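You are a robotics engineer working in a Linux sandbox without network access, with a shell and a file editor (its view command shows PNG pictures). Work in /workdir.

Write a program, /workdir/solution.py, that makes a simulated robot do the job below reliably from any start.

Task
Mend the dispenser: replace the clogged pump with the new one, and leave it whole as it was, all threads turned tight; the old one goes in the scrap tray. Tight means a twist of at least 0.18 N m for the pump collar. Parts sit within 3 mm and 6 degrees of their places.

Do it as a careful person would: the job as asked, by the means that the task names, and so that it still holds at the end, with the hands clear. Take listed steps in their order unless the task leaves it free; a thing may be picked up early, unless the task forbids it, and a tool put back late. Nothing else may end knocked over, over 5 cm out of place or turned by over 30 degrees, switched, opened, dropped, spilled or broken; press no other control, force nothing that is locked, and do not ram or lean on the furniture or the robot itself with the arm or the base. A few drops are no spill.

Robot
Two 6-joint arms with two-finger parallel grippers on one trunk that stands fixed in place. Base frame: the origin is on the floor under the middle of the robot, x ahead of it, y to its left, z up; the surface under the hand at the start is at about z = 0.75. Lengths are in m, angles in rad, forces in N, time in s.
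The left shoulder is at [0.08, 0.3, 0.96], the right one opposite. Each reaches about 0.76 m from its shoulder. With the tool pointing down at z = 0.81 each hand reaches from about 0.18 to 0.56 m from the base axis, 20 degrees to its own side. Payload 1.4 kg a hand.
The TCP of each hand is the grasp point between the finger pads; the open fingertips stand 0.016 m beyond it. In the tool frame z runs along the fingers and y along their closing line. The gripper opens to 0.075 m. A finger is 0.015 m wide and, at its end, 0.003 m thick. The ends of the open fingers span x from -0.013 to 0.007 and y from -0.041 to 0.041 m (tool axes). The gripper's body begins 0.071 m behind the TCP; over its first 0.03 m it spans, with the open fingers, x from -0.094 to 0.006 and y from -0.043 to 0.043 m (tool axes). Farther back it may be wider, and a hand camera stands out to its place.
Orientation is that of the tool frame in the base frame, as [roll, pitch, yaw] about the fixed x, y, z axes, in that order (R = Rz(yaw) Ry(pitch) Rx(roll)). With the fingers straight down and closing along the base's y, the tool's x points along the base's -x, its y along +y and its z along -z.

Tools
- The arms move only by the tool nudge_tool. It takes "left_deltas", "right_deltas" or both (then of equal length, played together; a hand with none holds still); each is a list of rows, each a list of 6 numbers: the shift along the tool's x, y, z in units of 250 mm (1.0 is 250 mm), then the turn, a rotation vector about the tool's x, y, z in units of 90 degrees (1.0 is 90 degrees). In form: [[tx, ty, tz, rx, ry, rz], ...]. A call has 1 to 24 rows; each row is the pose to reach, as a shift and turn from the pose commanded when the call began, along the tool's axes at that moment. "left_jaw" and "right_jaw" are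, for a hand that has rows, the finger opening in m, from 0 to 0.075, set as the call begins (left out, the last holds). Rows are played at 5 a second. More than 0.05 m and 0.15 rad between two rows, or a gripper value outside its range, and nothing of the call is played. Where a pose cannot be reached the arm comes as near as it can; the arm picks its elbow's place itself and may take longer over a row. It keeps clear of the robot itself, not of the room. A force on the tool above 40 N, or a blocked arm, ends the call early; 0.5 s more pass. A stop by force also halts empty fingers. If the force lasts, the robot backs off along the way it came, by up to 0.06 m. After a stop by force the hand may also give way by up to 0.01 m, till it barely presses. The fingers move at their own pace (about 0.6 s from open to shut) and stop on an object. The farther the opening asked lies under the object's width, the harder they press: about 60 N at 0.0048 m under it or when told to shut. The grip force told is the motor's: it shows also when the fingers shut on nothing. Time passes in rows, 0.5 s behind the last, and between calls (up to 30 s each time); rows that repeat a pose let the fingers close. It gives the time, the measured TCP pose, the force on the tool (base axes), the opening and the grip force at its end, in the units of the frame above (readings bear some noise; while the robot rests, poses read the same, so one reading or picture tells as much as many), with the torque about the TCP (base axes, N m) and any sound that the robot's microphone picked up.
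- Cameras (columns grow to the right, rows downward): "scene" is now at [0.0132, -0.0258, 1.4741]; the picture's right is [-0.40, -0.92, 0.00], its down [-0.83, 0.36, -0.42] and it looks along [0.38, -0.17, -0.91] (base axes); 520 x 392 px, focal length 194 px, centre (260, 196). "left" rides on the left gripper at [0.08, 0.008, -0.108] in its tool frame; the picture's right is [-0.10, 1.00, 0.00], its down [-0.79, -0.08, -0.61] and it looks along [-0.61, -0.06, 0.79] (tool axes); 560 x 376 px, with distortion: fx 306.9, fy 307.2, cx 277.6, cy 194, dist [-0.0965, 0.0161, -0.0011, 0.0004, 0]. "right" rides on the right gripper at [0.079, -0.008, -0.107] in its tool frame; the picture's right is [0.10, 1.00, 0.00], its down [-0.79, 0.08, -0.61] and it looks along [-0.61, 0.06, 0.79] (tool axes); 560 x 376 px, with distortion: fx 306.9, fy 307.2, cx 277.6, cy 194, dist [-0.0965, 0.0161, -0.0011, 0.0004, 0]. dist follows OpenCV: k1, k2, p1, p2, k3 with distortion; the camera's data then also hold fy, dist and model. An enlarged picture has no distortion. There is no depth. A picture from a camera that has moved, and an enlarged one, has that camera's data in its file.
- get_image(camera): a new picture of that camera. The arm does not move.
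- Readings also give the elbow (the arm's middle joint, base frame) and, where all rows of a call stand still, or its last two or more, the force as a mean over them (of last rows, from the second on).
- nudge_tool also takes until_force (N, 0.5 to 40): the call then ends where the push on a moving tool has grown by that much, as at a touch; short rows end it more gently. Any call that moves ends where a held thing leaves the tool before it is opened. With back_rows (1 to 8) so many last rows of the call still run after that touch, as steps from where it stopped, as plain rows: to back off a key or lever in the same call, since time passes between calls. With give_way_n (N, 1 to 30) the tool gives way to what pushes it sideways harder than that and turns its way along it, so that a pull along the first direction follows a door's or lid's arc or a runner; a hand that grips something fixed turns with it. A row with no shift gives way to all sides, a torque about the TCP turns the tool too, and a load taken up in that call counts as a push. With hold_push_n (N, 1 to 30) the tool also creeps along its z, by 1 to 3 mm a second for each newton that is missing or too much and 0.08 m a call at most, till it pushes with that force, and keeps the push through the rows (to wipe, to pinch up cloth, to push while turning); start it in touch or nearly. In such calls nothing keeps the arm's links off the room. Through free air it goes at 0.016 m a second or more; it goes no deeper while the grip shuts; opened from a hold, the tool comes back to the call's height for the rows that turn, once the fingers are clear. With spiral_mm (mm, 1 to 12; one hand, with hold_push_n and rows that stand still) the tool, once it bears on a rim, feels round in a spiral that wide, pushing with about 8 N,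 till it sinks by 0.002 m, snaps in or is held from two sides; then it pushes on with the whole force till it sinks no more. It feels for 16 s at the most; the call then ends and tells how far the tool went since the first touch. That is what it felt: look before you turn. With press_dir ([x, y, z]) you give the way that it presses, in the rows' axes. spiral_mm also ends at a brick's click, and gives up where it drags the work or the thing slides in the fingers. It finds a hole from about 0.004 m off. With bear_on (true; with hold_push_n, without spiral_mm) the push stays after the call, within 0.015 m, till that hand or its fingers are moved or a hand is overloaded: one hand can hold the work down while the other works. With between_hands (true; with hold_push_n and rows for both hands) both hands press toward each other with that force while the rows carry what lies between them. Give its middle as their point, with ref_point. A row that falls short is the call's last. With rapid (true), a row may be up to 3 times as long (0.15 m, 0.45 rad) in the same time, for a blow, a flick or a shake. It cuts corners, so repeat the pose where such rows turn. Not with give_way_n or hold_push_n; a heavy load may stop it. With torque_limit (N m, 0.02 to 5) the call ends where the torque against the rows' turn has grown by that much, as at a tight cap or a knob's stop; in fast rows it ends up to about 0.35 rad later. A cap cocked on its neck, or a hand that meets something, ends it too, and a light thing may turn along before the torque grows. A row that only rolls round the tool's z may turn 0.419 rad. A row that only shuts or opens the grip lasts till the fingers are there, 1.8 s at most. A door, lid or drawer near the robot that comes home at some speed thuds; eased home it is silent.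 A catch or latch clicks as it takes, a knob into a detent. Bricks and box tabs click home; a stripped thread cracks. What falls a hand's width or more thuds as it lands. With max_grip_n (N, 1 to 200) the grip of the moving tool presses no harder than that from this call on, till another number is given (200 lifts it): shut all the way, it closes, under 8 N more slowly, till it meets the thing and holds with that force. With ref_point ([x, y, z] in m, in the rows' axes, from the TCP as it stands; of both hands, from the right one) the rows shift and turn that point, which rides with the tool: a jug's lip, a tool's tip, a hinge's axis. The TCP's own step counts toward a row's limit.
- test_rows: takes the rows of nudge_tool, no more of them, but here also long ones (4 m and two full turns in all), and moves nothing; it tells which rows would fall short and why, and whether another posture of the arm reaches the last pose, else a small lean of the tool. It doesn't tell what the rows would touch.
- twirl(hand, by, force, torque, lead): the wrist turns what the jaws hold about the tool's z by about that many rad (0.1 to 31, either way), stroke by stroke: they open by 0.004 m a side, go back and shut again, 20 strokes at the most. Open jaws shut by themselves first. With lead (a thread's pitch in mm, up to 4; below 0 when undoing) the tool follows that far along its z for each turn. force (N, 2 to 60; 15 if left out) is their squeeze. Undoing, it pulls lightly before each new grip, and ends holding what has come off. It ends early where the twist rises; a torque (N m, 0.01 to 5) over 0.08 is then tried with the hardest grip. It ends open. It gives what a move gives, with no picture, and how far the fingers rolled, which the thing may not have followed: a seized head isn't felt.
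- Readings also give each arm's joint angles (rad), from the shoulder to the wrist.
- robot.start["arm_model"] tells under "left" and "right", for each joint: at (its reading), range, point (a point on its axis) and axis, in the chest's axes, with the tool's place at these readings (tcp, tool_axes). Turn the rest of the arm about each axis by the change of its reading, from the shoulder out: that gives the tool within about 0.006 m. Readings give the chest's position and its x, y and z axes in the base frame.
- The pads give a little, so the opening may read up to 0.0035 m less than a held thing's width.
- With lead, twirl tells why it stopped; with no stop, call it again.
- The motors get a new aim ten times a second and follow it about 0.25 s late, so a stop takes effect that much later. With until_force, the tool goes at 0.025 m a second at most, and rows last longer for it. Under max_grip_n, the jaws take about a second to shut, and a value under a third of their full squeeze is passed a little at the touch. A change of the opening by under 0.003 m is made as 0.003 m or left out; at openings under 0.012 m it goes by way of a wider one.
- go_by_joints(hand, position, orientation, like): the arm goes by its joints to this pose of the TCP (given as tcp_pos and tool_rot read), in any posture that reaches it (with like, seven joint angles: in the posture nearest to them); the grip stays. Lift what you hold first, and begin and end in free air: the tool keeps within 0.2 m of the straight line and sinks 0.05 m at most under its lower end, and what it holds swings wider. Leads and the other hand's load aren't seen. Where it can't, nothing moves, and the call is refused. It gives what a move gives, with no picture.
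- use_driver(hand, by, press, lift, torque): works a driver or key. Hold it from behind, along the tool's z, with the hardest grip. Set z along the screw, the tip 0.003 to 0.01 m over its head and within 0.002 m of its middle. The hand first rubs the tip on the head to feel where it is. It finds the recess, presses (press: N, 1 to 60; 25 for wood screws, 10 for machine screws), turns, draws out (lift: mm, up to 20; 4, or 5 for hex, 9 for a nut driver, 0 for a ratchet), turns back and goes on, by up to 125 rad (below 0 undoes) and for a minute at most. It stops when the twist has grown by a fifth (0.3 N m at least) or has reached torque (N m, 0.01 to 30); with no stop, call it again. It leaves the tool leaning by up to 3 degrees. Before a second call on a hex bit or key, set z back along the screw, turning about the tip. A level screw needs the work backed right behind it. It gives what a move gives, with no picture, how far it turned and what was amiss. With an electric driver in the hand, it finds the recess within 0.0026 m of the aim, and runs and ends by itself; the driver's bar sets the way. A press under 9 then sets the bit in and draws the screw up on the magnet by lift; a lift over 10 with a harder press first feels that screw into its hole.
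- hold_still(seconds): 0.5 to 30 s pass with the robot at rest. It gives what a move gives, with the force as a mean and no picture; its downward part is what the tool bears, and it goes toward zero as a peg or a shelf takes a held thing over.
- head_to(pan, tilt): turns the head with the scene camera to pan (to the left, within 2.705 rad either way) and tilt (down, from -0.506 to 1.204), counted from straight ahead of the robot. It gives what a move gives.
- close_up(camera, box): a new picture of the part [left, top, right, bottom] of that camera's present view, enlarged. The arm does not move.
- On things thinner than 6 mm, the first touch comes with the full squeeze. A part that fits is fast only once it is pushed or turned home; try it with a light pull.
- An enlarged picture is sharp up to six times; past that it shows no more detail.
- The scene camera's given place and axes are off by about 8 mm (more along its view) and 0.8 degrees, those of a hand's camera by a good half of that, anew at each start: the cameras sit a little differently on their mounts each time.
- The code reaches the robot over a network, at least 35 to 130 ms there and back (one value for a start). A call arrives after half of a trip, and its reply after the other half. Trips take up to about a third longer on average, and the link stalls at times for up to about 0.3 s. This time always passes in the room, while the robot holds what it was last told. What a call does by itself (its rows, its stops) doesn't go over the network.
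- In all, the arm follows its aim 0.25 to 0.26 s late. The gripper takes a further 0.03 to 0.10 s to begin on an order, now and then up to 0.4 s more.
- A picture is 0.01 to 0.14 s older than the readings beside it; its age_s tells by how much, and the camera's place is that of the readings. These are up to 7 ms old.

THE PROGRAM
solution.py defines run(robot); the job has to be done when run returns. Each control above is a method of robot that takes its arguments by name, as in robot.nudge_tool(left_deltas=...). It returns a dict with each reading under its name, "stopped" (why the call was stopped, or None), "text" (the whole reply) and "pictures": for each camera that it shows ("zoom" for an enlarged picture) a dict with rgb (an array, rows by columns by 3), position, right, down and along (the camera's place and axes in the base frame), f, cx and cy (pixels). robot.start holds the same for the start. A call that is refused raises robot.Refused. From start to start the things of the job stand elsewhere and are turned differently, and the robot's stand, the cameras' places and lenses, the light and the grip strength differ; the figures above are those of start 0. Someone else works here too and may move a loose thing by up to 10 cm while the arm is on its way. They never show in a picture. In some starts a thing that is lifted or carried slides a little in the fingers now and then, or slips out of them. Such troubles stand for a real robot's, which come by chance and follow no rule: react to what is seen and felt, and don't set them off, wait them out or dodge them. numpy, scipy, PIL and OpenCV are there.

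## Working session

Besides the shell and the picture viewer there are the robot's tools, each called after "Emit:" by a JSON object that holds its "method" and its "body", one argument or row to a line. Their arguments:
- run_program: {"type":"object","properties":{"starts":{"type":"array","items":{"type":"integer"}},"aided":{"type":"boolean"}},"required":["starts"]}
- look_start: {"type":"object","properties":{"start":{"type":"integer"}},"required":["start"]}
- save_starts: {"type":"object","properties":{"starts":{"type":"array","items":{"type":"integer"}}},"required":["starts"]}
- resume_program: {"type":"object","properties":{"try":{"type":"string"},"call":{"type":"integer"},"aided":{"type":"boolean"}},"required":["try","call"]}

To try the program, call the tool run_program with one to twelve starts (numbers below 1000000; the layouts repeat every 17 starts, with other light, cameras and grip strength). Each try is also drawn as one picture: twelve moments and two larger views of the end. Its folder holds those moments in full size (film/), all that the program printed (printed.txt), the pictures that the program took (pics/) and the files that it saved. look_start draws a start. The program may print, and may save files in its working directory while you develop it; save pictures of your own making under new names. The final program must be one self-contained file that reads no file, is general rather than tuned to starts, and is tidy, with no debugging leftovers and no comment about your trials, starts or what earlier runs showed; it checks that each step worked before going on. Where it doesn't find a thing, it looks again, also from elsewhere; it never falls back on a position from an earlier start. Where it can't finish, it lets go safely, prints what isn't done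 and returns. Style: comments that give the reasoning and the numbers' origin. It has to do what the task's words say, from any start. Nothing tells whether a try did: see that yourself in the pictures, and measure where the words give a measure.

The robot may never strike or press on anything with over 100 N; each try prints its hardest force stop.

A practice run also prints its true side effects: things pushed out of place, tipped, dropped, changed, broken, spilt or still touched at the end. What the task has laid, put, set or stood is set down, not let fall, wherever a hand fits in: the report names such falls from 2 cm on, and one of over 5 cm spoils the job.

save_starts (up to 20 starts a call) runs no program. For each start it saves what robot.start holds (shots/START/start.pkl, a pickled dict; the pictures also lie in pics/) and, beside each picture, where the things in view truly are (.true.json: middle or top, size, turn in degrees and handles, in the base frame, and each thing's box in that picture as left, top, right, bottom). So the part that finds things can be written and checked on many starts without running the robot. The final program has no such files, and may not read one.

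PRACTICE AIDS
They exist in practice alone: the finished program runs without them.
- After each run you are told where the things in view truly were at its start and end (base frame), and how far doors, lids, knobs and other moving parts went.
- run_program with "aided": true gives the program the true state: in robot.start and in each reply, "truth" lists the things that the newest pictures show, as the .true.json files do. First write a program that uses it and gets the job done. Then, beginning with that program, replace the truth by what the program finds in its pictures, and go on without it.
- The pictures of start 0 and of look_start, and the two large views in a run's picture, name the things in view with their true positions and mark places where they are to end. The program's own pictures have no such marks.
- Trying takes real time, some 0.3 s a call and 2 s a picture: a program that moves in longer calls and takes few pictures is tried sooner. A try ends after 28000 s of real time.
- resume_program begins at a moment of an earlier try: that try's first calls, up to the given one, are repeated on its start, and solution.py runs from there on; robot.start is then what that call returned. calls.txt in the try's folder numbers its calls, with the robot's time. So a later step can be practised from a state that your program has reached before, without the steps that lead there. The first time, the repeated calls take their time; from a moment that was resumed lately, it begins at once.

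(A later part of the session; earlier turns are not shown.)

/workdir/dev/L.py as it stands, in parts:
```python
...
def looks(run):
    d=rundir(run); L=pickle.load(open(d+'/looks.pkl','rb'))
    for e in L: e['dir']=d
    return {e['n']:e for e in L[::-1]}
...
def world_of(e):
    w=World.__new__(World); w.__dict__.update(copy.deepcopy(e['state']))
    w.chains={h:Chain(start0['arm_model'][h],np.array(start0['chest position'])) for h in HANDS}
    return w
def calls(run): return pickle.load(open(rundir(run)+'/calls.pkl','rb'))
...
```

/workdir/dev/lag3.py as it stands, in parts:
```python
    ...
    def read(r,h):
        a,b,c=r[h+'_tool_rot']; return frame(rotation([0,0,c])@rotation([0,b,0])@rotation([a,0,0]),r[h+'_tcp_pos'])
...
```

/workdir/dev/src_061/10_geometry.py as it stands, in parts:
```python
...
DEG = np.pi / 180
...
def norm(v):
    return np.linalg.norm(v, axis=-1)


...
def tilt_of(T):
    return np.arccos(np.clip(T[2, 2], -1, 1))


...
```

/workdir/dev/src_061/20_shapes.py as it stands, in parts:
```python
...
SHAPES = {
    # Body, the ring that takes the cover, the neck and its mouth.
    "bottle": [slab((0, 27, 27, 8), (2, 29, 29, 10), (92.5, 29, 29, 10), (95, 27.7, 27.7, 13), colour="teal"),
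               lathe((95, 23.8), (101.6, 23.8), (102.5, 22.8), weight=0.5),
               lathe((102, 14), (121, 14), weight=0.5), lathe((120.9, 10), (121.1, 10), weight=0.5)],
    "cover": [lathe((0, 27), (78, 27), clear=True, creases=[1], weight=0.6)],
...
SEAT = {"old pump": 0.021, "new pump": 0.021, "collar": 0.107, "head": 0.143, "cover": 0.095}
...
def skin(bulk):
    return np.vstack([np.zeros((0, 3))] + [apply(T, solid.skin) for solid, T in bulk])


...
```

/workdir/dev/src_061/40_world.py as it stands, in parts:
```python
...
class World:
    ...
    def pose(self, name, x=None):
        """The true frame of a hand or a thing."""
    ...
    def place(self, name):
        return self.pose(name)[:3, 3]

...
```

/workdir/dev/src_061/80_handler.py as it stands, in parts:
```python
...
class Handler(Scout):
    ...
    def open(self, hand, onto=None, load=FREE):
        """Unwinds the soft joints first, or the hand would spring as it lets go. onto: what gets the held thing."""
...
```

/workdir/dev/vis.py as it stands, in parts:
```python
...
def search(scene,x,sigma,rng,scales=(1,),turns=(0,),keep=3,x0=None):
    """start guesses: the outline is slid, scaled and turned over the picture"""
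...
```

View /workdir/runs/061_start126/film.png

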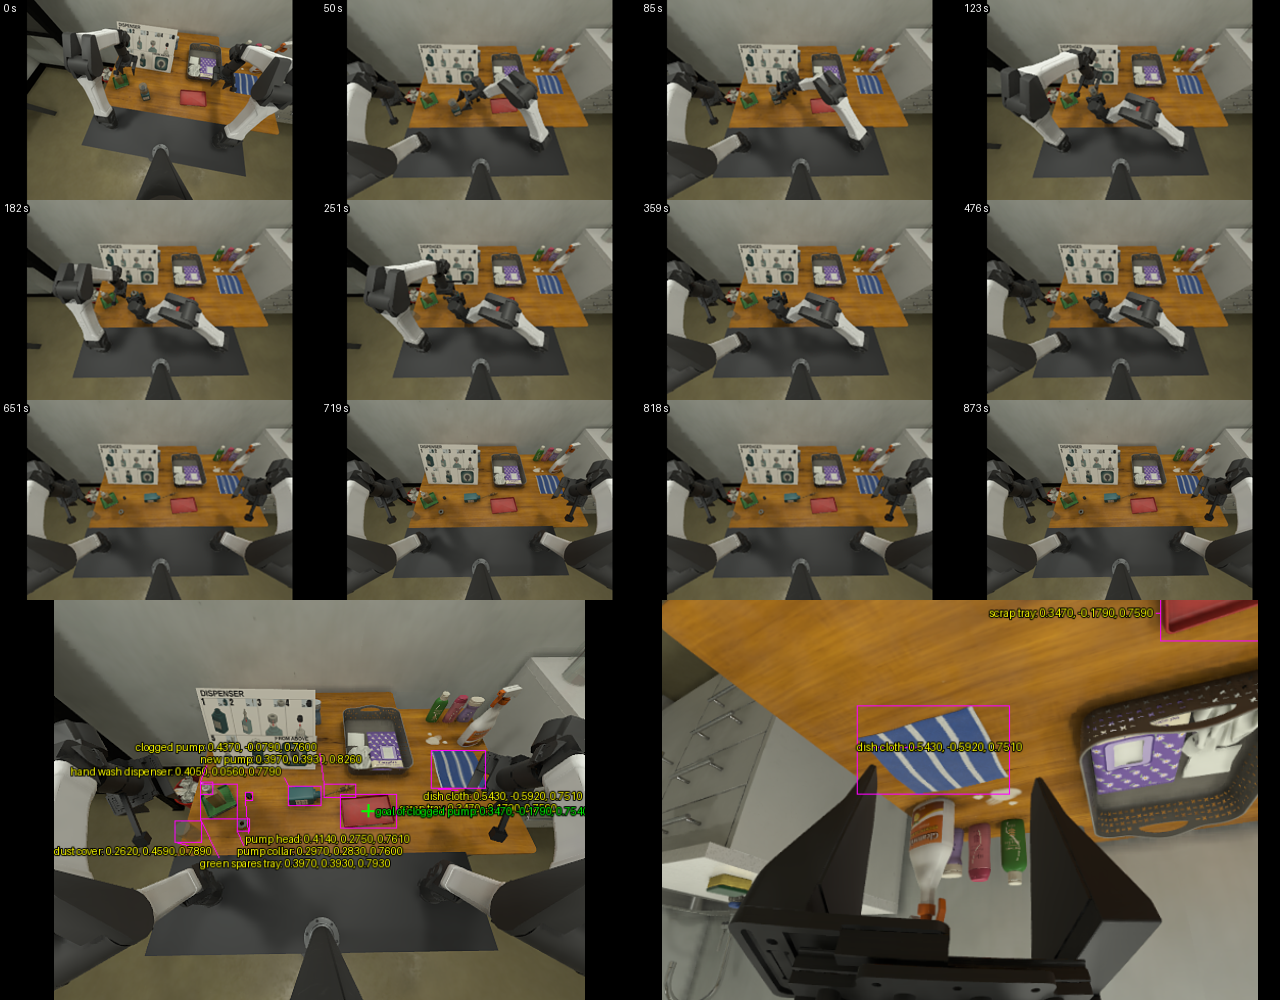

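```bash
cd /workdir; f=runs/061_start126/log.txt; awk '/^ #(22[0-9]|23[0-9]|24[0-7]) /' $f | cut -c1-190; echo; awk '/^ #(39[3-9]|40[0-9]|41[0-2]) /' $f | cut -c1-200
```

```text
 #220 t304 nudge l 2x[0.0, 0.0, 0.0, 0.0, 0.0, 0.0]  p [396.9, 183.4, 882.9] F [-0.4, 1.0, 0.3] Mz 0.03 w 47.7 g 0 
 #221 look left x1.5 z2 1 bottle 0.78/27 old pump 0.93/24 collar 0.87/46
 #222 t305 nudge l 1x[-1.5, -2.1, -1.0, -0.1, -0.1, 0.5]  p [394.7, 181.3, 882.3] F [1.3, -0.7, 0.3] Mz -0.01 w 47.7 g 0 
 #223 t306 nudge l 1x[0.0, 0.0, 0.0, 0.0, 0.0, 0.0] {'max_grip_n': 45, 'left_jaw': 0.0} p [395.2, 181.2, 882.2] F [1.3, 0.4, 0.0] Mz 0.02 w 36.6 g 43 
 #224 t311 nudge l 24x[0.2, -2.2, -2.4, -0.6, -0.2, -155.4]  p [397.1, 177.6, 883.7] F [2.0, -0.9, 1.0] Mz -0.1 w 36.6 g 44 
 #225 t312 nudge l 2x[0.0, 0.0, 0.0, 0.0, 0.0, 0.0]  p [396.8, 177.9, 883.6] F [0.5, 0.3, -0.6] Mz -0.05 w 36.6 g 44 
 #226 t313 nudge l 2x[2.7, -4.9, -6.7, 1.2, 1.0, 0.4]  p [397.3, 178.4, 884.0] F [-1.0, 0.3, -1.5] Mz 0.02 w 36.6 g 44 
 #227 t314 nudge l 2x[3.4, -4.4, -7.7, 1.3, 1.1, 0.0]  p [396.5, 176.6, 884.5] F [-3.3, 1.0, -5.9] Mz -0.07 w 36.6 g 43 
 #228 t315 nudge l 3x[-5.9, 9.8, 15.9, -2.7, -2.1, 0.1]  p [396.9, 177.4, 883.7] F [-0.4, 0.6, -0.9] Mz -0.03 w 36.6 g 44 
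 #229 t316 nudge l 1x[-0.9, -0.4, 0.8, 0.0, -0.2, 0.1]  p [397.2, 178.0, 883.7] F [-0.1, -0.3, -0.3] Mz -0.02 w 36.6 g 43 
 #230 t317 nudge l 1x[0.0, 0.0, 0.0, 0.0, 0.0, 0.0] {'left_jaw': 0.048} p [397.3, 177.7, 884.1] F [-0.6, 0.6, 0.0] Mz 0.0 w 47.4 g 0 
 #231 t322 nudge l 24x[-2.6, -2.9, -0.7, 0.8, 0.3, 154.4]  p [395.8, 181.7, 882.8] F [0.0, 0.5, -0.1] Mz 0.04 w 47.4 g 0 
 #232 t323 nudge l 2x[0.0, 0.0, 0.0, 0.0, 0.0, 0.0]  p [395.9, 181.6, 882.8] F [0.6, -0.7, -0.4] Mz 0.0 w 47.4 g 0 
 #233 look left x1.5 z2 0 bottle 0.80/27 old pump 1.00/21 collar 0.90/50
 #234 t325 nudge l 1x[0.0, 0.0, 0.0, 0.0, 0.0, 0.0] {'max_grip_n': 45, 'left_jaw': 0.0} p [395.4, 182.4, 882.3] F [0.9, -1.7, -0.5] Mz 0.03 w 36.3 g 43 
 #235 t330 nudge l 24x[-1.1, -3.1, -3.7, -0.4, -0.3, -154.7]  p [399.2, 176.7, 884.3] F [3.2, -0.6, -1.2] Mz -0.03 w 36.0 g 44 
 #236 t331 nudge l 2x[0.0, 0.0, 0.0, 0.0, 0.0, 0.0]  p [398.7, 176.6, 883.9] F [0.0, -0.3, -1.5] Mz -0.07 w 36.0 g 43 
 #237 t332 nudge l 2x[4.5, -5.4, -5.5, 0.9, 1.2, 0.7]  p [398.8, 176.3, 884.3] F [-2.0, -0.2, -3.0] Mz -0.02 w 36.0 g 43 
 #238 t333 nudge l 2x[3.4, -4.3, -7.7, 1.3, 1.1, 0.0]  p [399.1, 175.9, 884.8] F [-1.7, -0.2, -6.6] Mz -0.02 w 36.0 g 44 
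 #239 t334 nudge l 3x[-6.5, 8.8, 16.1, -2.5, -2.1, -0.0]  p [398.0, 175.8, 883.4] F [-3.8, 1.8, -3.0] Mz -0.05 w 36.0 g 44 
 #240 t335 nudge l 1x[-0.0, 1.1, 1.4, -0.4, -0.4, 0.1]  p [399.3, 177.0, 883.7] F [1.3, -1.2, 1.0] Mz 0.02 w 36.0 g 43 
 #241 t336 nudge l 1x[0.0, 0.0, 0.0, 0.0, 0.0, 0.0] {'left_jaw': 0.048} p [398.6, 176.2, 883.9] F [0.1, -0.8, 0.3] Mz 0.01 w 48.0 g 0 
 #242 t341 nudge l 24x[-3.9, -2.1, -2.3, 0.9, -0.6, 153.9]  p [397.2, 181.9, 885.4] F [0.5, -0.7, -0.5] Mz 0.02 w 48.0 g 0 
 #243 t342 nudge l 2x[0.0, 0.0, 0.0, 0.0, 0.0, 0.0]  p [397.2, 181.8, 885.3] F [1.3, -1.0, -0.8] Mz 0.02 w 48.0 g 0 
 #244 look left x1.5 z2 2 bottle 0.79/29 old pump 0.93/15 collar 0.91/49
 #245 t344 nudge l 1x[0.0, 0.0, 0.0, 0.0, 0.0, 0.0] {'max_grip_n': 45, 'left_jaw': 0.0} p [395.2, 182.5, 884.7] F [0.1, 0.7, 0.5] Mz 0.03 w 36.3 g 42 
 #246 t350 nudge l 24x[-1.5, -3.4, -2.3, -0.7, -0.2, -154.7]  p [398.1, 200.9, 884.5] F [1.6, -0.6, 0.6] Mz 0.04 w 0.0 g 32 stopped in row 24 (left hand): the held thing left the tool; the c
 #247 t351 nudge l 1x[0.0, 0.0, -0.0, 0.0, -0.0, -0.0]  p [397.3, 199.4, 884.8] F [3.7, -0.4, -0.3] Mz 0.01 w 0.0 g 31 

 #393 t552 nudge r 6x[-2.5, -2.9, -39.6, -0.2, -0.3, 0.2]  p [339.3, 148.2, 828.2] F [0.7, 1.1, -0.2] Mz 0.02 w 75.0 g 0 
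 #394 t556 nudge r 17x[-93.1, -76.5, -10.3, -50.6, 4.4, -15.9] {'right_jaw': 0.024} p [370.1, 77.0, 933.1] F [0.1, 0.0, 1.3] Mz -0.01 w 22.9 g 0 
 #395 look right x1.9 z2 1 bottle 0.80/34 old pump 0.88/53
 #396 t559 nudge r 9x[-1.0, 1.0, 55.2, 0.2, -0.2, 0.1] {'right_jaw': 0.024} p [384.3, 126.4, 915.3] F [-0.2, -0.1, 0.4] Mz 0.04 w 22.9 g 0 
 #397 look right x1.9 z2 3 bottle 0.78/51 old pump 0.97/85
 #398 t560 nudge r 2x[0.7, 4.0, 14.1, 0.8, 0.2, 0.5]  p [385.5, 137.7, 906.9] F [-1.6, -3.2, 0.9] Mz 0.07 w 22.9 g 0 
 #399 look right x1.8 z2 1 bottle 0.80/52 old pump 0.82/45
 #400 t561 nudge r 1x[-2.6, 0.2, 3.2, -0.0, -0.5, -0.2]  p [386.3, 141.6, 909.0] F [0.4, 0.2, -0.3] Mz 0.02 w 22.9 g 0 
 #401 t562 nudge r 2x[-0.7, 0.8, 8.0, -0.0, 0.1, 0.3]  p [387.4, 150.4, 907.1] F [-1.4, -2.4, 0.4] Mz 0.01 w 22.9 g 0 
 #402 t563 nudge r 2x[0.5, -0.4, 9.2, 0.2, 0.1, 0.1]  p [389.9, 157.2, 903.0] F [-0.7, -0.9, -0.2] Mz 0.02 w 22.9 g 0 
 #403 t564 nudge r 3x[-1.0, 0.4, 10.9, -0.1, -0.3, -0.0]  p [395.6, 167.6, 901.7] F [-1.8, -2.7, 0.7] Mz 0.05 w 22.9 g 0 
 #404 look right x1.5 z2 0 bottle 0.79/50 old pump 0.89/43
 #405 t565 nudge r 1x[3.4, 1.9, -0.8, -0.0, 0.0, 0.1]  p [393.7, 168.5, 900.8] F [0.3, 1.0, -0.2] Mz 0.0 w 22.9 g 0 
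 #406 t566 nudge r 1x[1.2, 0.4, -1.3, 0.1, -0.1, 0.1]  p [391.9, 166.9, 897.5] F [0.7, -0.1, 0.1] Mz 0.04 w 22.9 g 0 
 #407 t567 nudge r 1x[-2.7, -0.9, -0.4, 0.1, -0.3, 0.0]  p [392.6, 167.5, 898.7] F [-0.6, -1.0, -1.6] Mz -0.02 w 22.9 g 0 
 #408 t568 nudge r 1x[0.0, 0.0, 0.0, 0.0, 0.0, 0.0] {'max_grip_n': 15, 'right_jaw': 0.0} p [392.9, 167.6, 899.1] F [-0.1, -0.2, 0.9] Mz 0.01 w 8.1 g 13 
 #409 t572 nudge r 15x[-104.8, -5.4, -33.0, -0.3, 0.2, -0.0]  p [393.1, 168.9, 1000.3] F [0.2, -0.6, -0.2] Mz -0.04 w 8.1 g 12 
 #410 look right x1.5 z2 2 old pump 0.79/71
 #411 t575 nudge r 16x[263.6, -39.8, -212.4, -13.2, 83.0, -24.8]  p [363.7, -25.5, 892.7] F [0.4, -0.4, 0.9] Mz 0.03 w 0.0 g 13 heard: thud | stopped in row 10 (right hand): the held thing left the to
 #412 t576 nudge l 1x[-3.9, 1.5, 0.3, -0.1, -1.0, -0.4]  p [259.6, 418.9, 999.5] F [0.7, 0.3, 0.6] Mz -0.02 w 48.0 g 0 
```

```bash
cd /workdir/dev; cat L.py; cat show2.py; cat ../src/50_space.py
```

```text
import sys,pickle,json,glob,time,copy
for f in sorted(glob.glob('/workdir/src/[1-8]*.py')): exec(compile(open(f).read(),f,'exec'))
exec(compile(open('/workdir/dev/dbg.py').read(),'dbg.py','exec'))
def load(run): return pickle.load(open(f'/workdir/runs/{run}/log.pkl','rb'))
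def rundir(run): return sorted(glob.glob(f'/workdir/runs/{run}*'))[0]
start0=pickle.load(open('/workdir/shots/0/start.pkl','rb'))
def looks(run):
    d=rundir(run); L=pickle.load(open(d+'/looks.pkl','rb'))
    for e in L: e['dir']=d
    return {e['n']:e for e in L[::-1]}
def view_of(e): return View(dict(e['pic'],rgb=cv2.imread(e['dir']+'/pics/'+e['pic']['file'])[...,::-1]))
def world_of(e):
    w=World.__new__(World); w.__dict__.update(copy.deepcopy(e['state']))
    w.chains={h:Chain(start0['arm_model'][h],np.array(start0['chest position'])) for h in HANDS}
    return w
def calls(run): return pickle.load(open(rundir(run)+'/calls.pkl','rb'))
_files={}
def picfile(d,n):
    if d not in _files:
        C=pickle.load(open(d+'/calls.pkl','rb')); ns=[i+1 for i,c in enumerate(C) if c[0] in('get_image','close_up')]
        F=sorted((f for f in glob.glob(d+'/pics/*.png') if '/000_' not in f),key=lambda f:int(f.split('/')[-1].split('_')[0]))
        if len(F)!=len(ns): print('pics',len(F),'calls',len(ns))
        _files[d]=dict(zip(ns,F[-len(ns):]))
    return _files[d][n]
def view_of(e): return View(dict(e['pic'],rgb=cv2.imread(picfile(e['dir'],e['n']))[...,::-1]))
class NoRobot:
    class Refused(Exception): pass
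def state(run,n=None,step=None):
    d=rundir(run)
    if step: n=int(__import__('re').search(r'>> %s\s*@(\d+)'%step,open(d+'/log.txt').read())[1])
    Log.say=lambda *a:0
    return restore(NoRobot,pickle.loads(pickle.load(open(d+'/states.pkl','rb'))[n]))
def mapim(s,extra=[]):
    sp=s.space; im=np.zeros(sp.to_edge.shape+(3,),np.uint8); im[sp.to_edge>0]=(150,110,40); im[sp.to_clutter<0]=(255,0,0)
    im=cv2.resize(im,None,fx=2,fy=2,interpolation=cv2.INTER_NEAREST)
    for solid,T in sp.ROBOT+[p for n in s.world.things for p in s.world.bulk(n)]+extra:
        q=(apply(T,solid.points)[:,1::-1]-[-.7,0])/.0025; cv2.polylines(im,[cv2.convexHull(q.astype(np.int32))],True,(255,255,255),1)
    return np.ascontiguousarray(im[280::-1,500:60:-1])
from L import *
# show2.py COLS RUN:n ... : best of all logged hypotheses at those looks
ims=[]
for a in sys.argv[2:]:
    run,n=a.split(':'); d=rundir(run); E=[dict(e,dir=d) for e in pickle.load(open(d+'/looks.pkl','rb')) if e['n']==int(n)]
    if not E: ims.append(cv2.imread(picfile(d,int(n)))[...,::-1].copy()); continue
    v=view_of(E[0]); fits=[world_of(e).match(e['camera'],v,e['names'])[0] for e in E]; fit=max(fits,key=lambda f:f.score)
    print(a,[(round(f.score),round(float(f.found),2)) for f in fits if f.score>-1e9])
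    ims.append(drawfit(v,fit,'%s z2 %.0f '%(n,fit.z@fit.z)+shares(fit)))
sc=float(__import__('os').environ.get('SC',.8)); tile([cv2.resize(i,None,fx=sc,fy=sc,interpolation=cv2.INTER_AREA) for i in ims],int(sys.argv[1]))


# ------------------------------------------------------------------- space

ROOMY = 0.025  # m: more room than this round a hand is no better


def best(options, room, least=-np.inf, complaint=None):
    """Of (cost, option) pairs, the option whose room less its cost is greatest, if it has the least room needed."""
    top, choice = -np.inf, None
    for cost, option in sorted(options, key=lambda pair: pair[0]):
        if ROOMY - cost <= top:
            break
        has = room(option)
        if has >= least and has - cost > top:
            top, choice = has - cost, option
    if choice is None:
        raise NoRoom(complaint)
    return choice


class Space:
    """Where a hand can go: its reach, the table, and what stands on it."""

    CELL = 0.005
    CELLS = lattice(np.arange(0, 0.85, CELL), np.arange(-0.7, 0.7, CELL), [TABLE_Z])[:, :, 0]
    SPECK = np.ones((4, 4), np.uint8)  # knots and stains are under 2 cm across
    CLUTTER_TOP = TABLE_Z + 0.28  # things that are not known count as tall as the leaflet
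    # The plate that carries the arms and the arms' feet, as far out as the robot refuses rows there, and 1 cm
    # more for what the hand is off its readings.
    ROBOT = [(box((-200, 175), (-410, 410), (600, 855)), np.eye(4))] + [
        (lathe((855, 90), (1000, 90), x=60), shift(y=y)) for y in (-0.3, 0.3)]

    def __init__(self, world):
        self.world = world
        self.to_edge = self.to_clutter = np.ones(self.CELLS.shape[:2])
        self.bumps = []  # places where a thing would not go down to the table

    def hidden(self, camera, bulk, margin=0.0):
        """The cells of the table that lie behind these solids for a camera."""
        eye, cells = self.world.camera(camera)[:3, 3], self.CELLS.reshape(-1, 3)
        masks = [solid.hides(apply(inv(T), eye), apply(inv(T), cells), -margin) for solid, T in bulk]
        return np.any(masks, 0).reshape(self.CELLS.shape[:2])

    def glance(self, camera, view, skip=None):
        """Cell by cell: the colour in a picture, whether that is on the table, and whether a known thing hides it."""
        world = self.world
        pixels = view.pixels(apply(inv(world.camera(camera)), self.CELLS))
        rgb = view.colours(pixels)
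        wood = np.uint8(view.holds(pixels) & (likeness("wood", rgb) > 0.5))
        _, labels, stats, _ = cv2.connectedComponentsWithStats(cv2.morphologyEx(wood, cv2.MORPH_OPEN, self.SPECK))
        if len(stats) < 2:
            raise Trouble("the table is not in sight")
        top = np.uint8(labels == 1 + stats[1:, cv2.CC_STAT_AREA].argmax())
        table = cv2.fillConvexPoly(np.zeros_like(top), cv2.convexHull(cv2.findNonZero(top)), 1)
        # Of its own hand a camera sees only the fingers and their rack.
        bulk = [pair for name in [*world.things, *HANDS] if name != skip
                for pair in world.bulk(name)[:3 if name == camera else None]]
        return rgb, table, self.hidden(camera, bulk, 0.01)

    def bare(self, camera, view, name):
        """Cell by cell: how yellow a picture is, and whether it would show bare wood but for the named part."""
        rgb, table, known = self.glance(camera, view, name)
        yellow = np.log((rgb[..., 1] + 4) / (rgb[..., 2] + 4))
        return yellow, (table > 0) & ~known & (self.to_edge > 0) & (self.to_clutter > 0.015)

    def cover_reversed(self, camera, view):
        """Whether the cover's closed end is where its foot was taken to be; None if the picture can't tell.

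        Through the closed end the wood looks greyer than through the open one."""
        (yellow, bare), T = self.bare(camera, view, "cover"), self.world.pose("cover")
        ends = np.array([self.hidden(camera, [(lathe((z, 24), (z + 1, 24)), T)]) for z in (0, 77)])
        foot, top = (yellow[cells] for cells in bare & ends & ~ends[::-1])
        return np.median(foot) < np.median(top) if min(len(foot), len(top)) > 15 else None

    def chart(self, view):
        """Maps the table from the scene camera: what is neither wood nor a known thing is clutter."""
        rgb, table, known = self.glance("scene", view)
        clutter = cv2.morphologyEx(table * (likeness("wood", rgb) < 0.5) * ~known, cv2.MORPH_OPEN, self.SPECK)
        # Where it is on both sides of a known thing, it goes on behind that.
        clutter |= known * cv2.morphologyEx(clutter, cv2.MORPH_CLOSE, np.ones((1, 31), np.uint8))
        distance = lambda mask: self.CELL * cv2.distanceTransform(mask, cv2.DIST_L2, 5)
        self.to_edge, self.to_clutter = distance(table), distance(1 - clutter) - distance(clutter)

    def patches(self, camera, view, name, turned):
        """Where a lost part may be: for each new patch on the table, the frames in which it would look like that.

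        turned: the attitudes that it may have."""
        yellow, free = self.bare(camera, view, name)
        wood = np.median(yellow[free]) if free.any() else 0
        odd = free & (yellow < 0.75 * wood)  # even the clear cover is a third less yellow
        count, labels = cv2.connectedComponents(cv2.morphologyEx(np.uint8(odd), cv2.MORPH_OPEN, self.SPECK[:2, :2]))
        eye, thickest = self.world.camera(camera)[:3, 3], SHAPES[name][1 if "pump" in name else 0].middle
        last, found = self.world.pose(name), []
        for patch in (labels == k for k in range(1, count) if (labels == k).sum() > 6):
            centre, tries = self.CELLS[patch].mean(0), []
            for T in turned:
                T = resting(name, spin(yaw_of(last)) @ T)
                middle = apply(T, thickest)
                T = shift(*centre + (eye - centre) * (middle - centre)[2] / (eye - centre)[2] - middle) @ T
                shadow = free & self.hidden(camera, bulk_at(name, T))
                tries.append(((shadow & patch).sum() / (shadow | patch).sum(), T))
            top = max(overlap for overlap, _ in tries)
            near = 1 / (1 + (norm((centre - last[:3, 3])[:2]) / 0.3) ** 2)  # it is moved 0.1 m, or rolls farther
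            found.append((top * near, [T for overlap, T in tries if overlap > 0.6 * top]))
        found.sort(key=lambda entry: -entry[0])
        return [frames for top, frames in found[:3] if top > max(0.2, 0.6 * found[0][0])]

    def read_map(self, chart, points):
        index = np.round((np.asarray(points)[..., :2] - self.CELLS[0, 0, :2]) / self.CELL).astype(int)
        return chart[tuple(np.moveaxis(np.clip(index, 0, np.array(chart.shape) - 1), -1, 0))]

    def gap(self, points, obstacles):
        clutter = self.read_map(self.to_clutter, points[points[:, 2] < self.CLUTTER_TOP])
        return min([clutter.min(initial=0.05)] + [solid.gap(T, points) for solid, T in obstacles])

    def obstacles(self, skip):
        names = [name for name in [*self.world.things, *HANDS] if name not in skip]
        return self.ROBOT + [pair for name in names for pair in self.world.bulk(name)]

    def footing(self, name, T, obstacles):
        """The room round a thing that is to be set down at T, less 15 mm for what its neighbours may be off."""
        points = skin(bulk_at(name, T))
        return min(self.gap(points, obstacles) - 0.015, self.read_map(self.to_edge, points).min() - 0.01,
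                   *(norm((T[:3, 3] - bump)[:2]) - 0.03 for bump in self.bumps))

    def rooms(self, hand, frames, opening, skip=()):
        """The room (m) that a hand has in each frame, with what it holds; less near the end of its reach.

        skip: names that don't count as obstacles."""
        world, chain = self.world, self.world.chains[hand]
        load = world.family(hand)
        obstacles = self.obstacles([*load, *skip])
        own = skin(hand_bulk(np.eye(4), opening))
        points = np.vstack([own, apply(inv(world.pose(hand)), world.skin(*load[1:]))])
        for T in frames:
            q, miss = chain.solve(T)
            room = 0.12 * (chain.ease(q, miss) - 0.08)  # the true joints are up to 0.08 rad from the read ones
            if room > -0.03:
                placed = apply(T, points)
                room = min(room, self.gap(placed, obstacles), 10 * (placed[:len(own), 2].min() - TABLE_Z),
                           self.gap(skin(wrist_bulk(T, q)), obstacles[len(self.ROBOT):]))
            yield room

    def room(self, hand, frames, opening, skip=()):
        """The least of those, as far as it matters."""
        least = ROOMY
        for room in self.rooms(hand, frames, opening, skip):
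            least = min(least, room)
            if least < -0.01:
                break
        return least

    def sight(self, hand, T, skip):
        """The room round the line from a hand's camera to its fingers, as far as things block the view."""
        line = apply(T, np.linspace(0.2, 1, 9)[:, None] * self.world.mounts[hand][:3, 3])
        # It can see through the cover, but poorly.
        return min(max(solid.gap(F, line), 0 if solid.clear else -1) for solid, F in self.obstacles([*skip, *HANDS]))

    def route(self, hand, goal, opening, skip=()):
        """Frames to pass through to the goal: straight if that is free, else higher or nearer the shoulder."""
        start, chain = self.world.pose(hand), self.world.chains[hand]
        ends = np.array(list(self.rooms(hand, [start, goal], opening, skip)))
        raised = lambda T, z: shift(z=z - T[2, 3]) @ T

        def drawn_in(T, z):
            heading, lean, _ = angles_of(T)
            ahead = chain.ahead(T[:3, 3])
            position = chain.base * [1, 1, 0] + (0.33 + 0.15 * max(np.sin(lean), 0)) * toward(ahead) + z * UP
            return tool(position, ahead + wrap(heading - ahead) / 2, np.clip(lean, 20 * DEG, 70 * DEG))

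        top = max(start[2, 3], goal[2, 3])
        routes = [(0, [goal])]
        for k, z in enumerate((top, top + 0.04, top + 0.09, top + 0.16)):
            cost = (k + 1) * 0.002
            routes += [(cost, [raised(start, z), raised(goal, z), goal]), (cost, [raised(start, z), goal]),
                       (cost, [raised(goal, z), goal])]
            if self.world.held(hand) != "bottle":
                routes += [(cost + 0.003, [drawn_in(start, z), goal]), (cost + 0.003, [drawn_in(goal, z), goal]),
                           (cost + 0.005, [drawn_in(start, z), drawn_in(goal, z), goal])]

        def worth(stops):
            frames = [T for a, b in zip([start] + stops, stops) for T in chain.line(a, b, 0.025)]
            least = ROOMY
            for T, room in zip(frames, self.rooms(hand, frames, opening, skip)):
                if room < min(*ends, 0.004) - 0.004:
                    return -np.inf
                # Near a tight end no way is roomy, so there it is judged against that end.
                hoped = min(ROOMY, *(ends + 0.25 * norm((np.array([start, goal]) - T)[:, :3, 3])))
                least = min(least, ROOMY + room - hoped)
            return least

        return best(routes, worth, complaint=f"the {hand} hand has no free way")
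```

```bash
cd /workdir/dev; cat > /tmp/a.py <<'EOF'
from L import *
Ls=looks('061_start126')
for n in (404,410):
    w=world_of(Ls[n]); print(n,'pump',np.round(w.pose('old pump')[:3,3]*1e3,1),'tilt',tilt_of(w.pose('old pump'))/DEG,'bottle',np.round(w.place('bottle')*1e3,1),'hand',np.round(w.place('right')*1e3,1), 'skin low',w.skin('old pump')[:,2].min(), 'bottle top',w.skin('bottle')[:,2].max())
C=calls('061_start126')
for n in (409,411):
    name,kw,r=C[n-1]; print(n,np.round(np.array(kw['right_deltas'])*[250,250,250,90,90,90],0).tolist()); print(r['right_tcp_pos'],r['right_tool_rot'])
print(SHAPES['old pump'][0].points[:,2].min(), SEAT)
EOF
PYTHONPATH=.:$PYTHONPATH python3 /tmp/a.py; SC=0.8 PYTHONPATH=.:$PYTHONPATH python3 show2.py 3 061_start126:221 061_start126:233 061_start126:244 061_start126:404 061_start126:410 061_start126:303
```

```text
404 pump [394.5 173.2 771. ] tilt 0.05027307760561262 bottle [394.5 173.2 750. ] hand [394.9 168.1 903.4] skin low 0.7709863153004243 bottle top 0.871056860500065
410 pump [391.8 173.5 873.8] tilt 1.1575284612021939 bottle [394.4 173.  750. ] hand [ 392.5  169.6 1002. ] skin low 0.8737823432633807 bottle top 0.8710594120367718
409 [[1.0, -0.0, 2.0, -0.0, 0.0, 0.0], [-8.0, -1.0, -1.0, -0.0, 0.0, 0.0], [-17.0, -1.0, -4.0, -0.0, 0.0, 0.0], [-26.0, -2.0, -7.0, -0.0, 0.0, 0.0], [-34.0, -2.0, -10.0, -0.0, 0.0, 0.0], [-43.0, -3.0, -13.0, -0.0, 0.0, 0.0], [-52.0, -3.0, -16.0, -0.0, 0.0, 0.0], [-61.0, -3.0, -18.0, -0.0, 0.0, 0.0], [-70.0, -4.0, -21.0, -0.0, 0.0, 0.0], [-78.0, -4.0, -24.0, -0.0, 0.0, 0.0], [-87.0, -5.0, -27.0, -0.0, 0.0, 0.0], [-96.0, -5.0, -30.0, -0.0, 0.0, -0.0], [-105.0, -5.0, -33.0, -0.0, 0.0, -0.0], [-105.0, -5.0, -33.0, -0.0, 0.0, -0.0], [-105.0, -5.0, -33.0, -0.0, 0.0, -0.0]]
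[0.3939, 0.175, 1.0068] [-3.035, 1.232, -1.775]
411 [[19.0, -3.0, -15.0, -2.0, 6.0, -1.0], [38.0, -6.0, -30.0, -3.0, 12.0, -2.0], [56.0, -9.0, -46.0, -5.0, 18.0, -3.0], [75.0, -11.0, -61.0, -6.0, 24.0, -4.0], [94.0, -14.0, -76.0, -8.0, 30.0, -5.0], [113.0, -17.0, -91.0, -9.0, 36.0, -7.0], [132.0, -20.0, -106.0, -10.0, 42.0, -9.0], [151.0, -23.0, -121.0, -11.0, 48.0, -10.0], [169.0, -26.0, -137.0, -12.0, 54.0, -12.0], [188.0, -28.0, -152.0, -12.0, 60.0, -15.0], [207.0, -31.0, -167.0, -13.0, 66.0, -17.0], [226.0, -34.0, -182.0, -13.0, 72.0, -19.0], [245.0, -37.0, -197.0, -13.0, 77.0, -22.0], [264.0, -40.0, -212.0, -13.0, 83.0, -25.0], [264.0, -40.0, -212.0, -13.0, 83.0, -25.0], [264.0, -40.0, -212.0, -13.0, 83.0, -25.0]]
[0.3671, -0.0227, 0.8927] [-3.091, 0.213, -1.553]
0.0 {'old pump': 0.021, 'new pump': 0.021, 'collar': 0.107, 'head': 0.143, 'cover': 0.095}
061_start126:221 [(98, 0.85)]
061_start126:233 [(98, 0.88)]
061_start126:244 [(94, 0.87)]
061_start126:404 [(93, 0.83)]
061_start126:410 [(70, 0.79)]Traceback (most recent call last):
  File "/workdir/dev/show2.py", line 6, in <module>
    if not E: ims.append(cv2.imread(picfile(d,int(n)))[...,::-1].copy()); continue
                                    ~~~~~~~^^^^^^^^^^
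  File "/workdir/dev/L.py", line 24, in picfile
    return _files[d][n]
           ~~~~~~~~~^^^
KeyError: 303
```

```bash
cd /workdir/dev; awk '/^ #(29[0-9]|30[0-7]) /' ../runs/061_start126/log.txt | cut -c1-170;  SC=0.8 PYTHONPATH=.:$PYTHONPATH python3 show2.py 3 061_start126:221 061_start126:233 061_start126:244 061_start126:302 061_start126:404 061_start126:410 
```

```text
 #290 look left x1.9 z2 9 bottle 0.78/39 old pump 0.75/8 collar 0.93/43
 #291 t412 nudge l 7x[-14.9, 2.5, 58.2, 0.8, 11.8, 0.1] {'left_jaw': 0.048} p [395.5, 169.8, 933.9] F [-0.8, 0.7, 0.1] Mz -0.03 w 47.7 g 0 
 #292 look left x1.9 z2 1 bottle 0.86/43 old pump 0.73/6 collar 0.91/54
 #293 t413 nudge l 2x[1.5, 2.0, 17.5, -1.0, 2.0, 0.1]  p [396.7, 172.3, 918.5] F [0.0, 1.1, -0.2] Mz -0.03 w 47.7 g 0 
 #294 look left x2.9 z2 1 bottle 0.79/49 old pump 0.53/6 collar 0.86/80
 #295 t414 nudge l 1x[0.0, -0.1, 3.8, 0.2, -0.3, 0.3]  p [395.3, 172.4, 914.9] F [-1.2, 0.4, 0.4] Mz 0.0 w 47.7 g 0 
 #296 t415 nudge l 1x[-1.0, 1.4, 0.0, -0.2, -0.3, -0.1]  p [396.9, 173.5, 914.3] F [1.8, -1.1, -0.3] Mz 0.03 w 47.7 g 0 
 #297 t416 nudge l 2x[-1.3, -0.7, 7.4, 0.0, -0.3, 0.2]  p [399.0, 169.7, 909.6] F [0.6, -0.5, 0.3] Mz -0.03 w 47.7 g 0 
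 #298 t417 nudge l 3x[3.1, -0.6, 12.8, 0.2, 0.2, -0.0]  p [396.5, 172.1, 895.9] F [0.9, -0.6, -0.1] Mz -0.01 w 47.7 g 0 
 #299 t418 nudge l 2x[-0.3, 0.4, 9.1, 0.2, 0.2, 0.1]  p [398.2, 171.1, 887.1] F [0.3, -0.5, 0.3] Mz -0.01 w 47.7 g 0 
 #300 look left x2.5 z2 0 bottle 0.86/44 old pump 0.54/4 collar 0.84/71
 #301 t419 nudge l 1x[2.0, -0.3, 0.0, -0.0, -0.1, -0.0]  p [395.6, 172.6, 883.9] F [2.0, -1.0, 0.7] Mz 0.07 w 47.7 g 0 
 #302 t420 nudge l 1x[-1.1, 1.2, -2.9, -0.2, -0.4, 0.0]  p [396.3, 172.6, 884.6] F [-1.3, -0.1, -1.2] Mz -0.02 w 47.7 g 0 
 #303 t421 nudge l 1x[-0.8, 0.6, -2.2, -0.2, -0.3, 0.0]  p [397.5, 173.2, 885.9] F [-0.5, 0.2, -0.6] Mz -0.01 w 47.7 g 0 
 #304 t422 nudge l 1x[-0.7, -0.8, -1.0, -0.1, -0.3, -0.4]  p [398.4, 172.6, 888.0] F [3.9, -1.6, 1.0] Mz 0.0 w 47.7 g 0 
 #305 t423 nudge l 1x[0.0, 0.0, 0.0, 0.0, 0.0, 0.0] {'max_grip_n': 45, 'left_jaw': 0.0} p [398.2, 171.6, 888.3] F [2.9, -1.2, 0.2] Mz 0.05 w 37.2 g 44 
 #306 t426 nudge l 24x[0.4, -4.4, -0.9, 1.4, 2.3, -150.7]  p [419.9, 180.3, 887.5] F [-3.3, 1.3, -0.1] Mz -0.03 w 0.0 g 43 stopped in row 11 (left hand): the held thing l
 #307 t427 nudge l 1x[0.0, 0.0, -0.0, -0.0, 0.0, 0.0]  p [418.7, 178.8, 887.9] F [-0.6, 0.4, 0.1] Mz -0.01 w 0.0 g 42 
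061_start126:221 [(98, 0.85)]
061_start126:233 [(98, 0.88)]
061_start126:244 [(94, 0.87)]Traceback (most recent call last):
  File "/workdir/dev/show2.py", line 6, in <module>
    if not E: ims.append(cv2.imread(picfile(d,int(n)))[...,::-1].copy()); continue
                                    ~~~~~~~^^^^^^^^^^
  File "/workdir/dev/L.py", line 24, in picfile
    return _files[d][n]
           ~~~~~~~~~^^^
KeyError: 302
```

```bash
cd /workdir/dev; SC=0.8 PYTHONPATH=.:$PYTHONPATH python3 show2.py 3 061_start126:221 061_start126:233 061_start126:244 061_start126:300 061_start126:404 061_start126:410; grep -n "def line" -A14 ../src/10_geometry.py; grep -n "def hand_bulk" -B2 -A22 ../src/20_shapes.py; grep -n '"collar"' -A3 ../src/20_shapes.py
```

```text
061_start126:221 [(98, 0.85)]
061_start126:233 [(98, 0.88)]
061_start126:244 [(94, 0.87)]
061_start126:300 [(121, 0.8)]
061_start126:404 [(93, 0.83)]
061_start126:410 [(70, 0.79)]
188:    def line(self, a, b, pace):
189-        """Tool frames from a to b, at most `pace` metres apart, turning the way the wrist can."""
190-        ends = np.array([np.r_[T[:3, 3], angles_of(T)] for T in (a, b)])
191-        ends[:, 3] = [self.ahead(end) + wrap(end[3] - self.ahead(end)) for end in ends]
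192-        way = ends[1] - ends[0]
193-        n = int(max(norm(way[:3]) / pace, np.abs(way[3:]).sum() / min(0.14, 8 * pace))) + 1  # rows turn 0.15 at most
194-        return [tool(step[:3], *step[3:]) for step in np.linspace(*ends, n + 1)[1:]]
131-
132-
133:def hand_bulk(T, opening):
134-    """(solid, frame) pairs of a hand."""
135-    return [(FINGER_BULK[side], T @ shift(y=side * opening / 2)) for side in (-1, 1)] + [(s, T) for s in PALM]
136-
137-
138-def wrist_bulk(T, q):
139-    return [(solid, T @ ROLL_AXIS @ spin(-q[-1])) for solid in WRIST]
140-
141-
142-def skin(bulk):
143-    return np.vstack([np.zeros((0, 3))] + [apply(T, solid.skin) for solid, T in bulk])
144-
145-
146-def bulk_at(name, T):
147-    return [(solid, T) for solid in SHAPES[name]]
148-
149-
150-def waist(name):
151-    """The frame on a thing's axis, half way up."""
152-    return shift(z=max(solid.points[:, 2].max() for solid in SHAPES[name]) / 2)
153-
154-
155-def resting(name, T):
115:    "collar": [lathe((0, 19), (19.5, 19), (21, 18.2), creases=[2], weight=0.6),
116-               *(lathe((z - 0.1, r), (z + 0.1, r), weight=0.6, clear=True) for z, r in ((21, 8), (0, 14.6)))],
117-    "old pump": PUMP,
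118-    "new pump": PUMP,
--
125:SEAT = {"old pump": 0.021, "new pump": 0.021, "collar": 0.107, "head": 0.143, "cover": 0.095}
126-SPARE_SEAT = 0.008
127-SCRAP_FLOOR = 0.004
128-PUMP_LYING = 83.6 * DEG  # from upright, when it lies on its flange and the end of its tube
```

View /workdir/m.png

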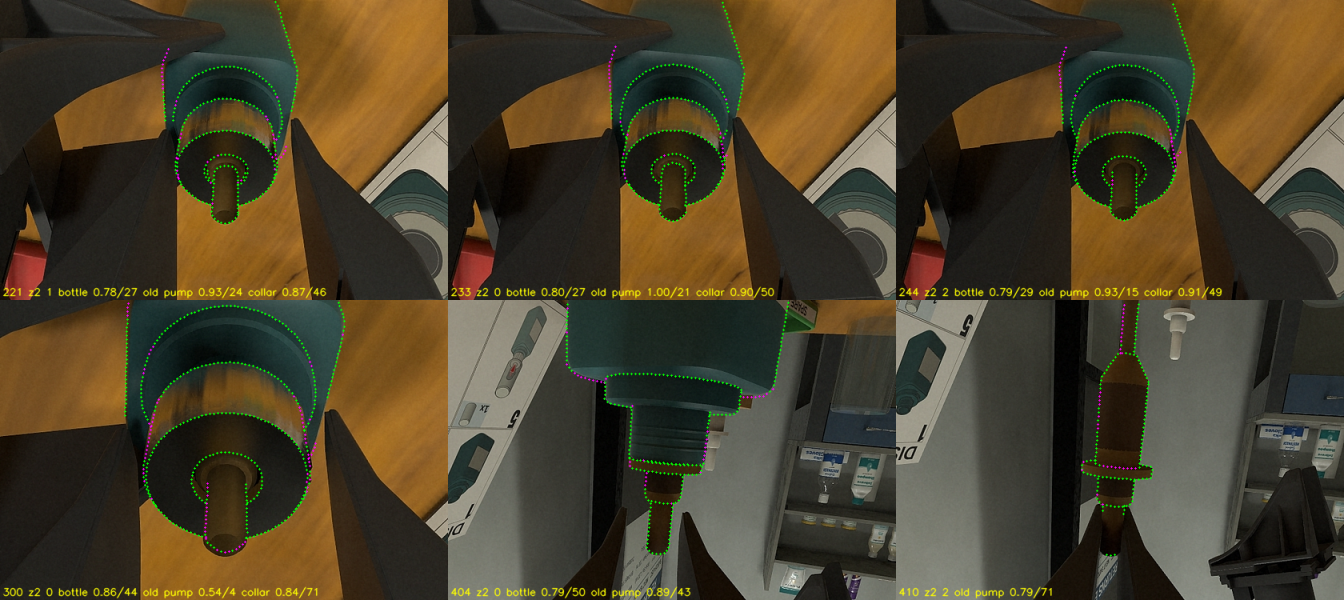

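```bash
cd /workdir; grep -l "held thing left" runs/0[3-6]*/log.txt | while read f; do grep -H '^!! TROUBLE.*held thing left' $f | sed -e 's/the commanded pose.*one//; s/stopped in row//; s/the held thing left the tool//' | cut -c1-230; done; grep -H "slid off\|jaws read" runs/0[3-6]*/log.txt | cut -c1-200
```

```text
runs/033_start84/log.txt:!! TROUBLE the left hand was stopped:  7 (left hand): ;  [('put_on', 2032), ('bring', 1520), ('travel', 1166), ('move', 1132), ('play', 1112)]
runs/045_start3/log.txt:!! TROUBLE the left hand was stopped:  12 (left hand): ;  [('take_off', 1920), ('unscrew', 2072), ('move', 1178), ('play', 2400), ('play', 1158)]
runs/053_start104/log.txt:!! TROUBLE the left hand was stopped:  7 (left hand): ;  [('carry_home', 1875), ('carry_bottle', 1859), ('lift', 1616), ('move', 1189), ('play', 1169)]
runs/061_start126/log.txt:!! TROUBLE the left hand was stopped:  24 (left hand): ;  [('strip', 1723), ('take_off', 1975), ('unscrew', 2133), ('round_collar', 2101), ('move', 1189), ('play', 1169)]
runs/061_start126/log.txt:!! TROUBLE the left hand was stopped:  11 (left hand): ;  [('strip', 1723), ('take_off', 1975), ('unscrew', 2133), ('round_collar', 2101), ('move', 1189), ('play', 1169)]
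runs/061_start126/log.txt:!! TROUBLE the right hand was stopped:  10 (right hand): ;  [('scrap_old_pump', 2069), ('bring', 1622), ('travel', 1223), ('move', 1189), ('play', 1169)]
runs/061_start122/log.txt:!! TROUBLE the jaws read 0 mm on the bottle [('strip', 1723), ('take_off', 1973), ('steady', 1900), ('carry_to', 1880), ('carry_bottle', 1873), ('take_bottle', 1865), ('take'
```

```bash
cd /workdir/dev; cat > /tmp/a.py <<'EOF'
from L import *
import re
# per try: widths at start/end of each unscrew stroke, and the slide of the hand
for d in sorted(glob.glob('/workdir/runs/0[56][149]_*')):
    if not os.path.exists(d+'/calls.pkl') if 'os' in globals() else False: continue
    L=open(d+'/log.txt').read().split('\n'); out=[]; on=False; last=None
    for l in L:
        if l.startswith('>>'): on=l.startswith('>> unscrew')
        m=re.search(r'nudge l (\d+)x\[(.*?)\].* p \[(.*?)\] F \[(.*?)\].* w ([\d.]+) g (\d+)',l)
        if on and m:
            n,dl,p,F,w,g=m.groups(); dl=eval(dl); p=np.array(eval(p)); F=np.array(eval(F))
            if 'max_grip' in l: last=(p,float(w))
            elif last and abs(dl[5])>30 and int(g)>10: out.append('%.1f>%.1f/%.0f/%.0f'%(last[1],float(w),norm((p-last[0])[:2]),norm(F[:2]))); last=None
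    if out: print(d[-12:],' '.join(out))
EOF
PYTHONPATH=.:$PYTHONPATH python3 /tmp/a.py
```

```text
051_start102 36.2>36.2/3/2 36.5>36.2/4/2 36.8>36.8/2/3 37.1>37.1/1/2 37.1>37.1/3/1 37.1>36.8/3/1 36.5>36.5/3/2 36.2>36.2/2/2 36.5>36.5/2/1
051_start103 36.3>36.3/3/2 37.1>37.1/6/1 36.3>36.3/2/1 37.1>37.1/4/1 36.3>36.3/4/5 37.1>37.1/3/2 36.3>36.3/3/1 37.1>37.1/2/2 36.7>36.7/4/1
054_start106 36.0>36.2/7/1 37.0>36.7/3/2 37.0>37.0/3/2 36.2>36.2/2/2 36.7>36.7/3/4 37.0>37.0/5/1 36.2>36.0/6/2 37.0>37.0/6/2 37.0>37.0/2/1
054_start107 36.5>36.5/4/0 36.2>36.2/5/2 36.2>36.2/3/1 36.8>36.5/3/2 37.1>36.8/4/3 36.8>36.8/4/1 36.8>36.8/3/1 36.8>36.8/4/1 36.5>36.2/4/0
054_start108 36.2>36.2/4/3 37.0>37.0/4/2 37.0>37.0/4/1 36.2>36.2/4/1 36.7>36.5/5/1 37.0>37.0/3/2 36.7>36.7/5/2 36.2>36.2/4/3 37.0>37.0/6/1
054_start109 36.4>36.3/3/1 36.7>36.6/3/2 37.0>37.0/4/0 37.0>37.0/4/2 36.9>36.9/1/5 36.4>36.3/3/4 36.2>36.2/3/1
054_start110 36.2>36.2/3/3 36.5>36.5/6/2 36.8>36.8/6/3 36.8>36.8/4/2 37.1>37.1/7/1 36.8>36.8/5/3 36.5>36.5/2/3 36.2>36.2/6/1 36.2>36.2/5/0
054_start111 36.4>36.1/4/1 36.9>36.7/1/1 36.9>36.9/4/1 36.1>36.1/4/2 36.9>36.9/3/1 36.9>36.9/3/2 36.1>36.1/3/2 36.9>36.9/5/1
054_start112 36.0>36.0/4/2 36.7>36.7/3/3 37.0>37.0/1/2 36.2>36.2/5/2 36.7>36.7/3/2 37.0>37.0/2/1 36.2>36.2/4/2 37.0>36.7/7/2 37.0>37.0/3/1
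054_start113 36.5>36.5/2/1 36.8>36.8/4/2 36.2>36.2/4/1 37.1>37.1/3/2 36.0>36.0/6/2 37.1>37.1/1/1 36.2>36.2/4/1 37.1>37.1/3/1 36.2>36.2/6/1
054_start114 36.4>36.4/2/1 37.1>37.1/2/1 36.7>36.7/3/1 36.3>36.3/3/0 37.1>37.1/0/1 36.9>36.8/4/0 36.0>36.0/6/0 36.7>36.7/6/2 37.1>37.1/5/1
054_start115 36.1>36.1/6/1 37.0>37.0/5/3 37.0>37.0/2/2 36.3>36.3/2/2 36.8>36.8/2/1 37.0>37.0/4/4 36.3>36.3/5/1 36.7>36.7/2/2 37.0>37.0/2/1
059_start116 36.0>36.0/1/1 36.8>36.8/4/1 36.8>36.8/4/1 36.8>36.8/6/2 36.4>36.4/5/1 36.8>36.8/3/0 36.8>36.8/4/2 36.0>36.0/4/0 36.8>36.8/4/1
059_start127 37.0>37.0/4/2 36.2>36.2/6/3 37.0>37.0/2/1 36.2>36.2/3/2 37.0>37.0/2/3 36.2>36.2/2/2 37.0>37.0/3/2 36.3>36.2/3/1 37.0>37.0/3/2 36.5>36.5/2/2 36.8>36.8/1/1
061_start117 36.1>36.1/3/1 37.0>37.0/4/1 37.0>36.7/3/3 36.1>36.1/1/2 36.7>36.7/2/1 37.0>37.0/4/2 36.5>36.3/5/2 36.5>36.5/4/0 37.0>37.0/2/1
061_start118 36.6>36.4/4/1 37.1>37.1/2/2 36.4>36.4/1/3 37.1>37.1/2/1 36.0>36.0/3/1 37.1>37.1/2/1 36.2>36.2/2/2 37.1>36.9/1/2 36.2>36.0/3/1
061_start119 36.8>36.6/4/1 36.8>36.8/4/0 36.8>36.8/4/1 37.0>37.0/2/2 37.0>36.8/4/2 37.0>37.0/2/2 36.8>36.8/5/0 36.8>36.8/4/0 37.0>37.0/4/3 37.0>37.0/4/1
061_start120 36.1>36.1/6/3 36.9>36.9/3/1 36.9>36.9/4/1 36.1>36.1/4/2 36.7>36.7/2/1 36.9>36.9/2/2 36.4>36.4/2/3 36.7>36.4/3/2 36.9>36.9/5/1
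061_start121 36.7>36.4/7/1 36.9>36.9/3/1 36.4>36.4/3/2 36.9>36.9/5/0 36.1>36.1/5/1 36.9>36.9/5/1 36.4>36.4/4/2 36.9>36.9/4/2 36.4>36.4/3/1
061_start122 36.9>36.9/3/2 36.1>36.1/3/1 36.7>36.7/4/2 36.9>36.9/5/1 36.5>36.4/5/2 36.6>36.5/3/1 37.0>36.9/2/2 36.5>36.5/3/0 36.4>36.3/2/0 36.9>36.9/4/1 36.9>36.7/3/1
061_start123 36.7>36.4/4/3 36.4>36.0/3/2 36.7>36.4/4/2 36.7>36.7/2/2 37.1>37.1/3/3 37.1>36.7/2/3 36.4>36.4/3/3 36.0>36.0/6/2 36.7>36.7/4/1
061_start124 36.7>36.7/2/1 36.1>36.1/3/0 36.1>36.1/4/0 36.8>36.7/3/2 37.1>37.1/3/2 37.1>37.1/4/1 36.9>36.9/3/0 36.7>36.7/2/1 36.3>36.3/2/2
061_start125 36.7>36.7/4/1 36.3>36.3/2/2 37.1>37.1/2/2 36.7>36.7/4/1 36.7>36.7/4/2 37.1>37.1/3/1 36.7>36.3/4/0 36.7>36.7/5/0
061_start126 36.6>36.3/2/3 36.6>36.6/5/1 36.9>36.9/2/0 36.9>36.9/6/6 36.9>36.9/3/3 36.6>36.6/4/2 36.3>36.0/7/3 36.3>0.0/19/2 37.2>0.0/23/4 36.0>36.0/4/2
```

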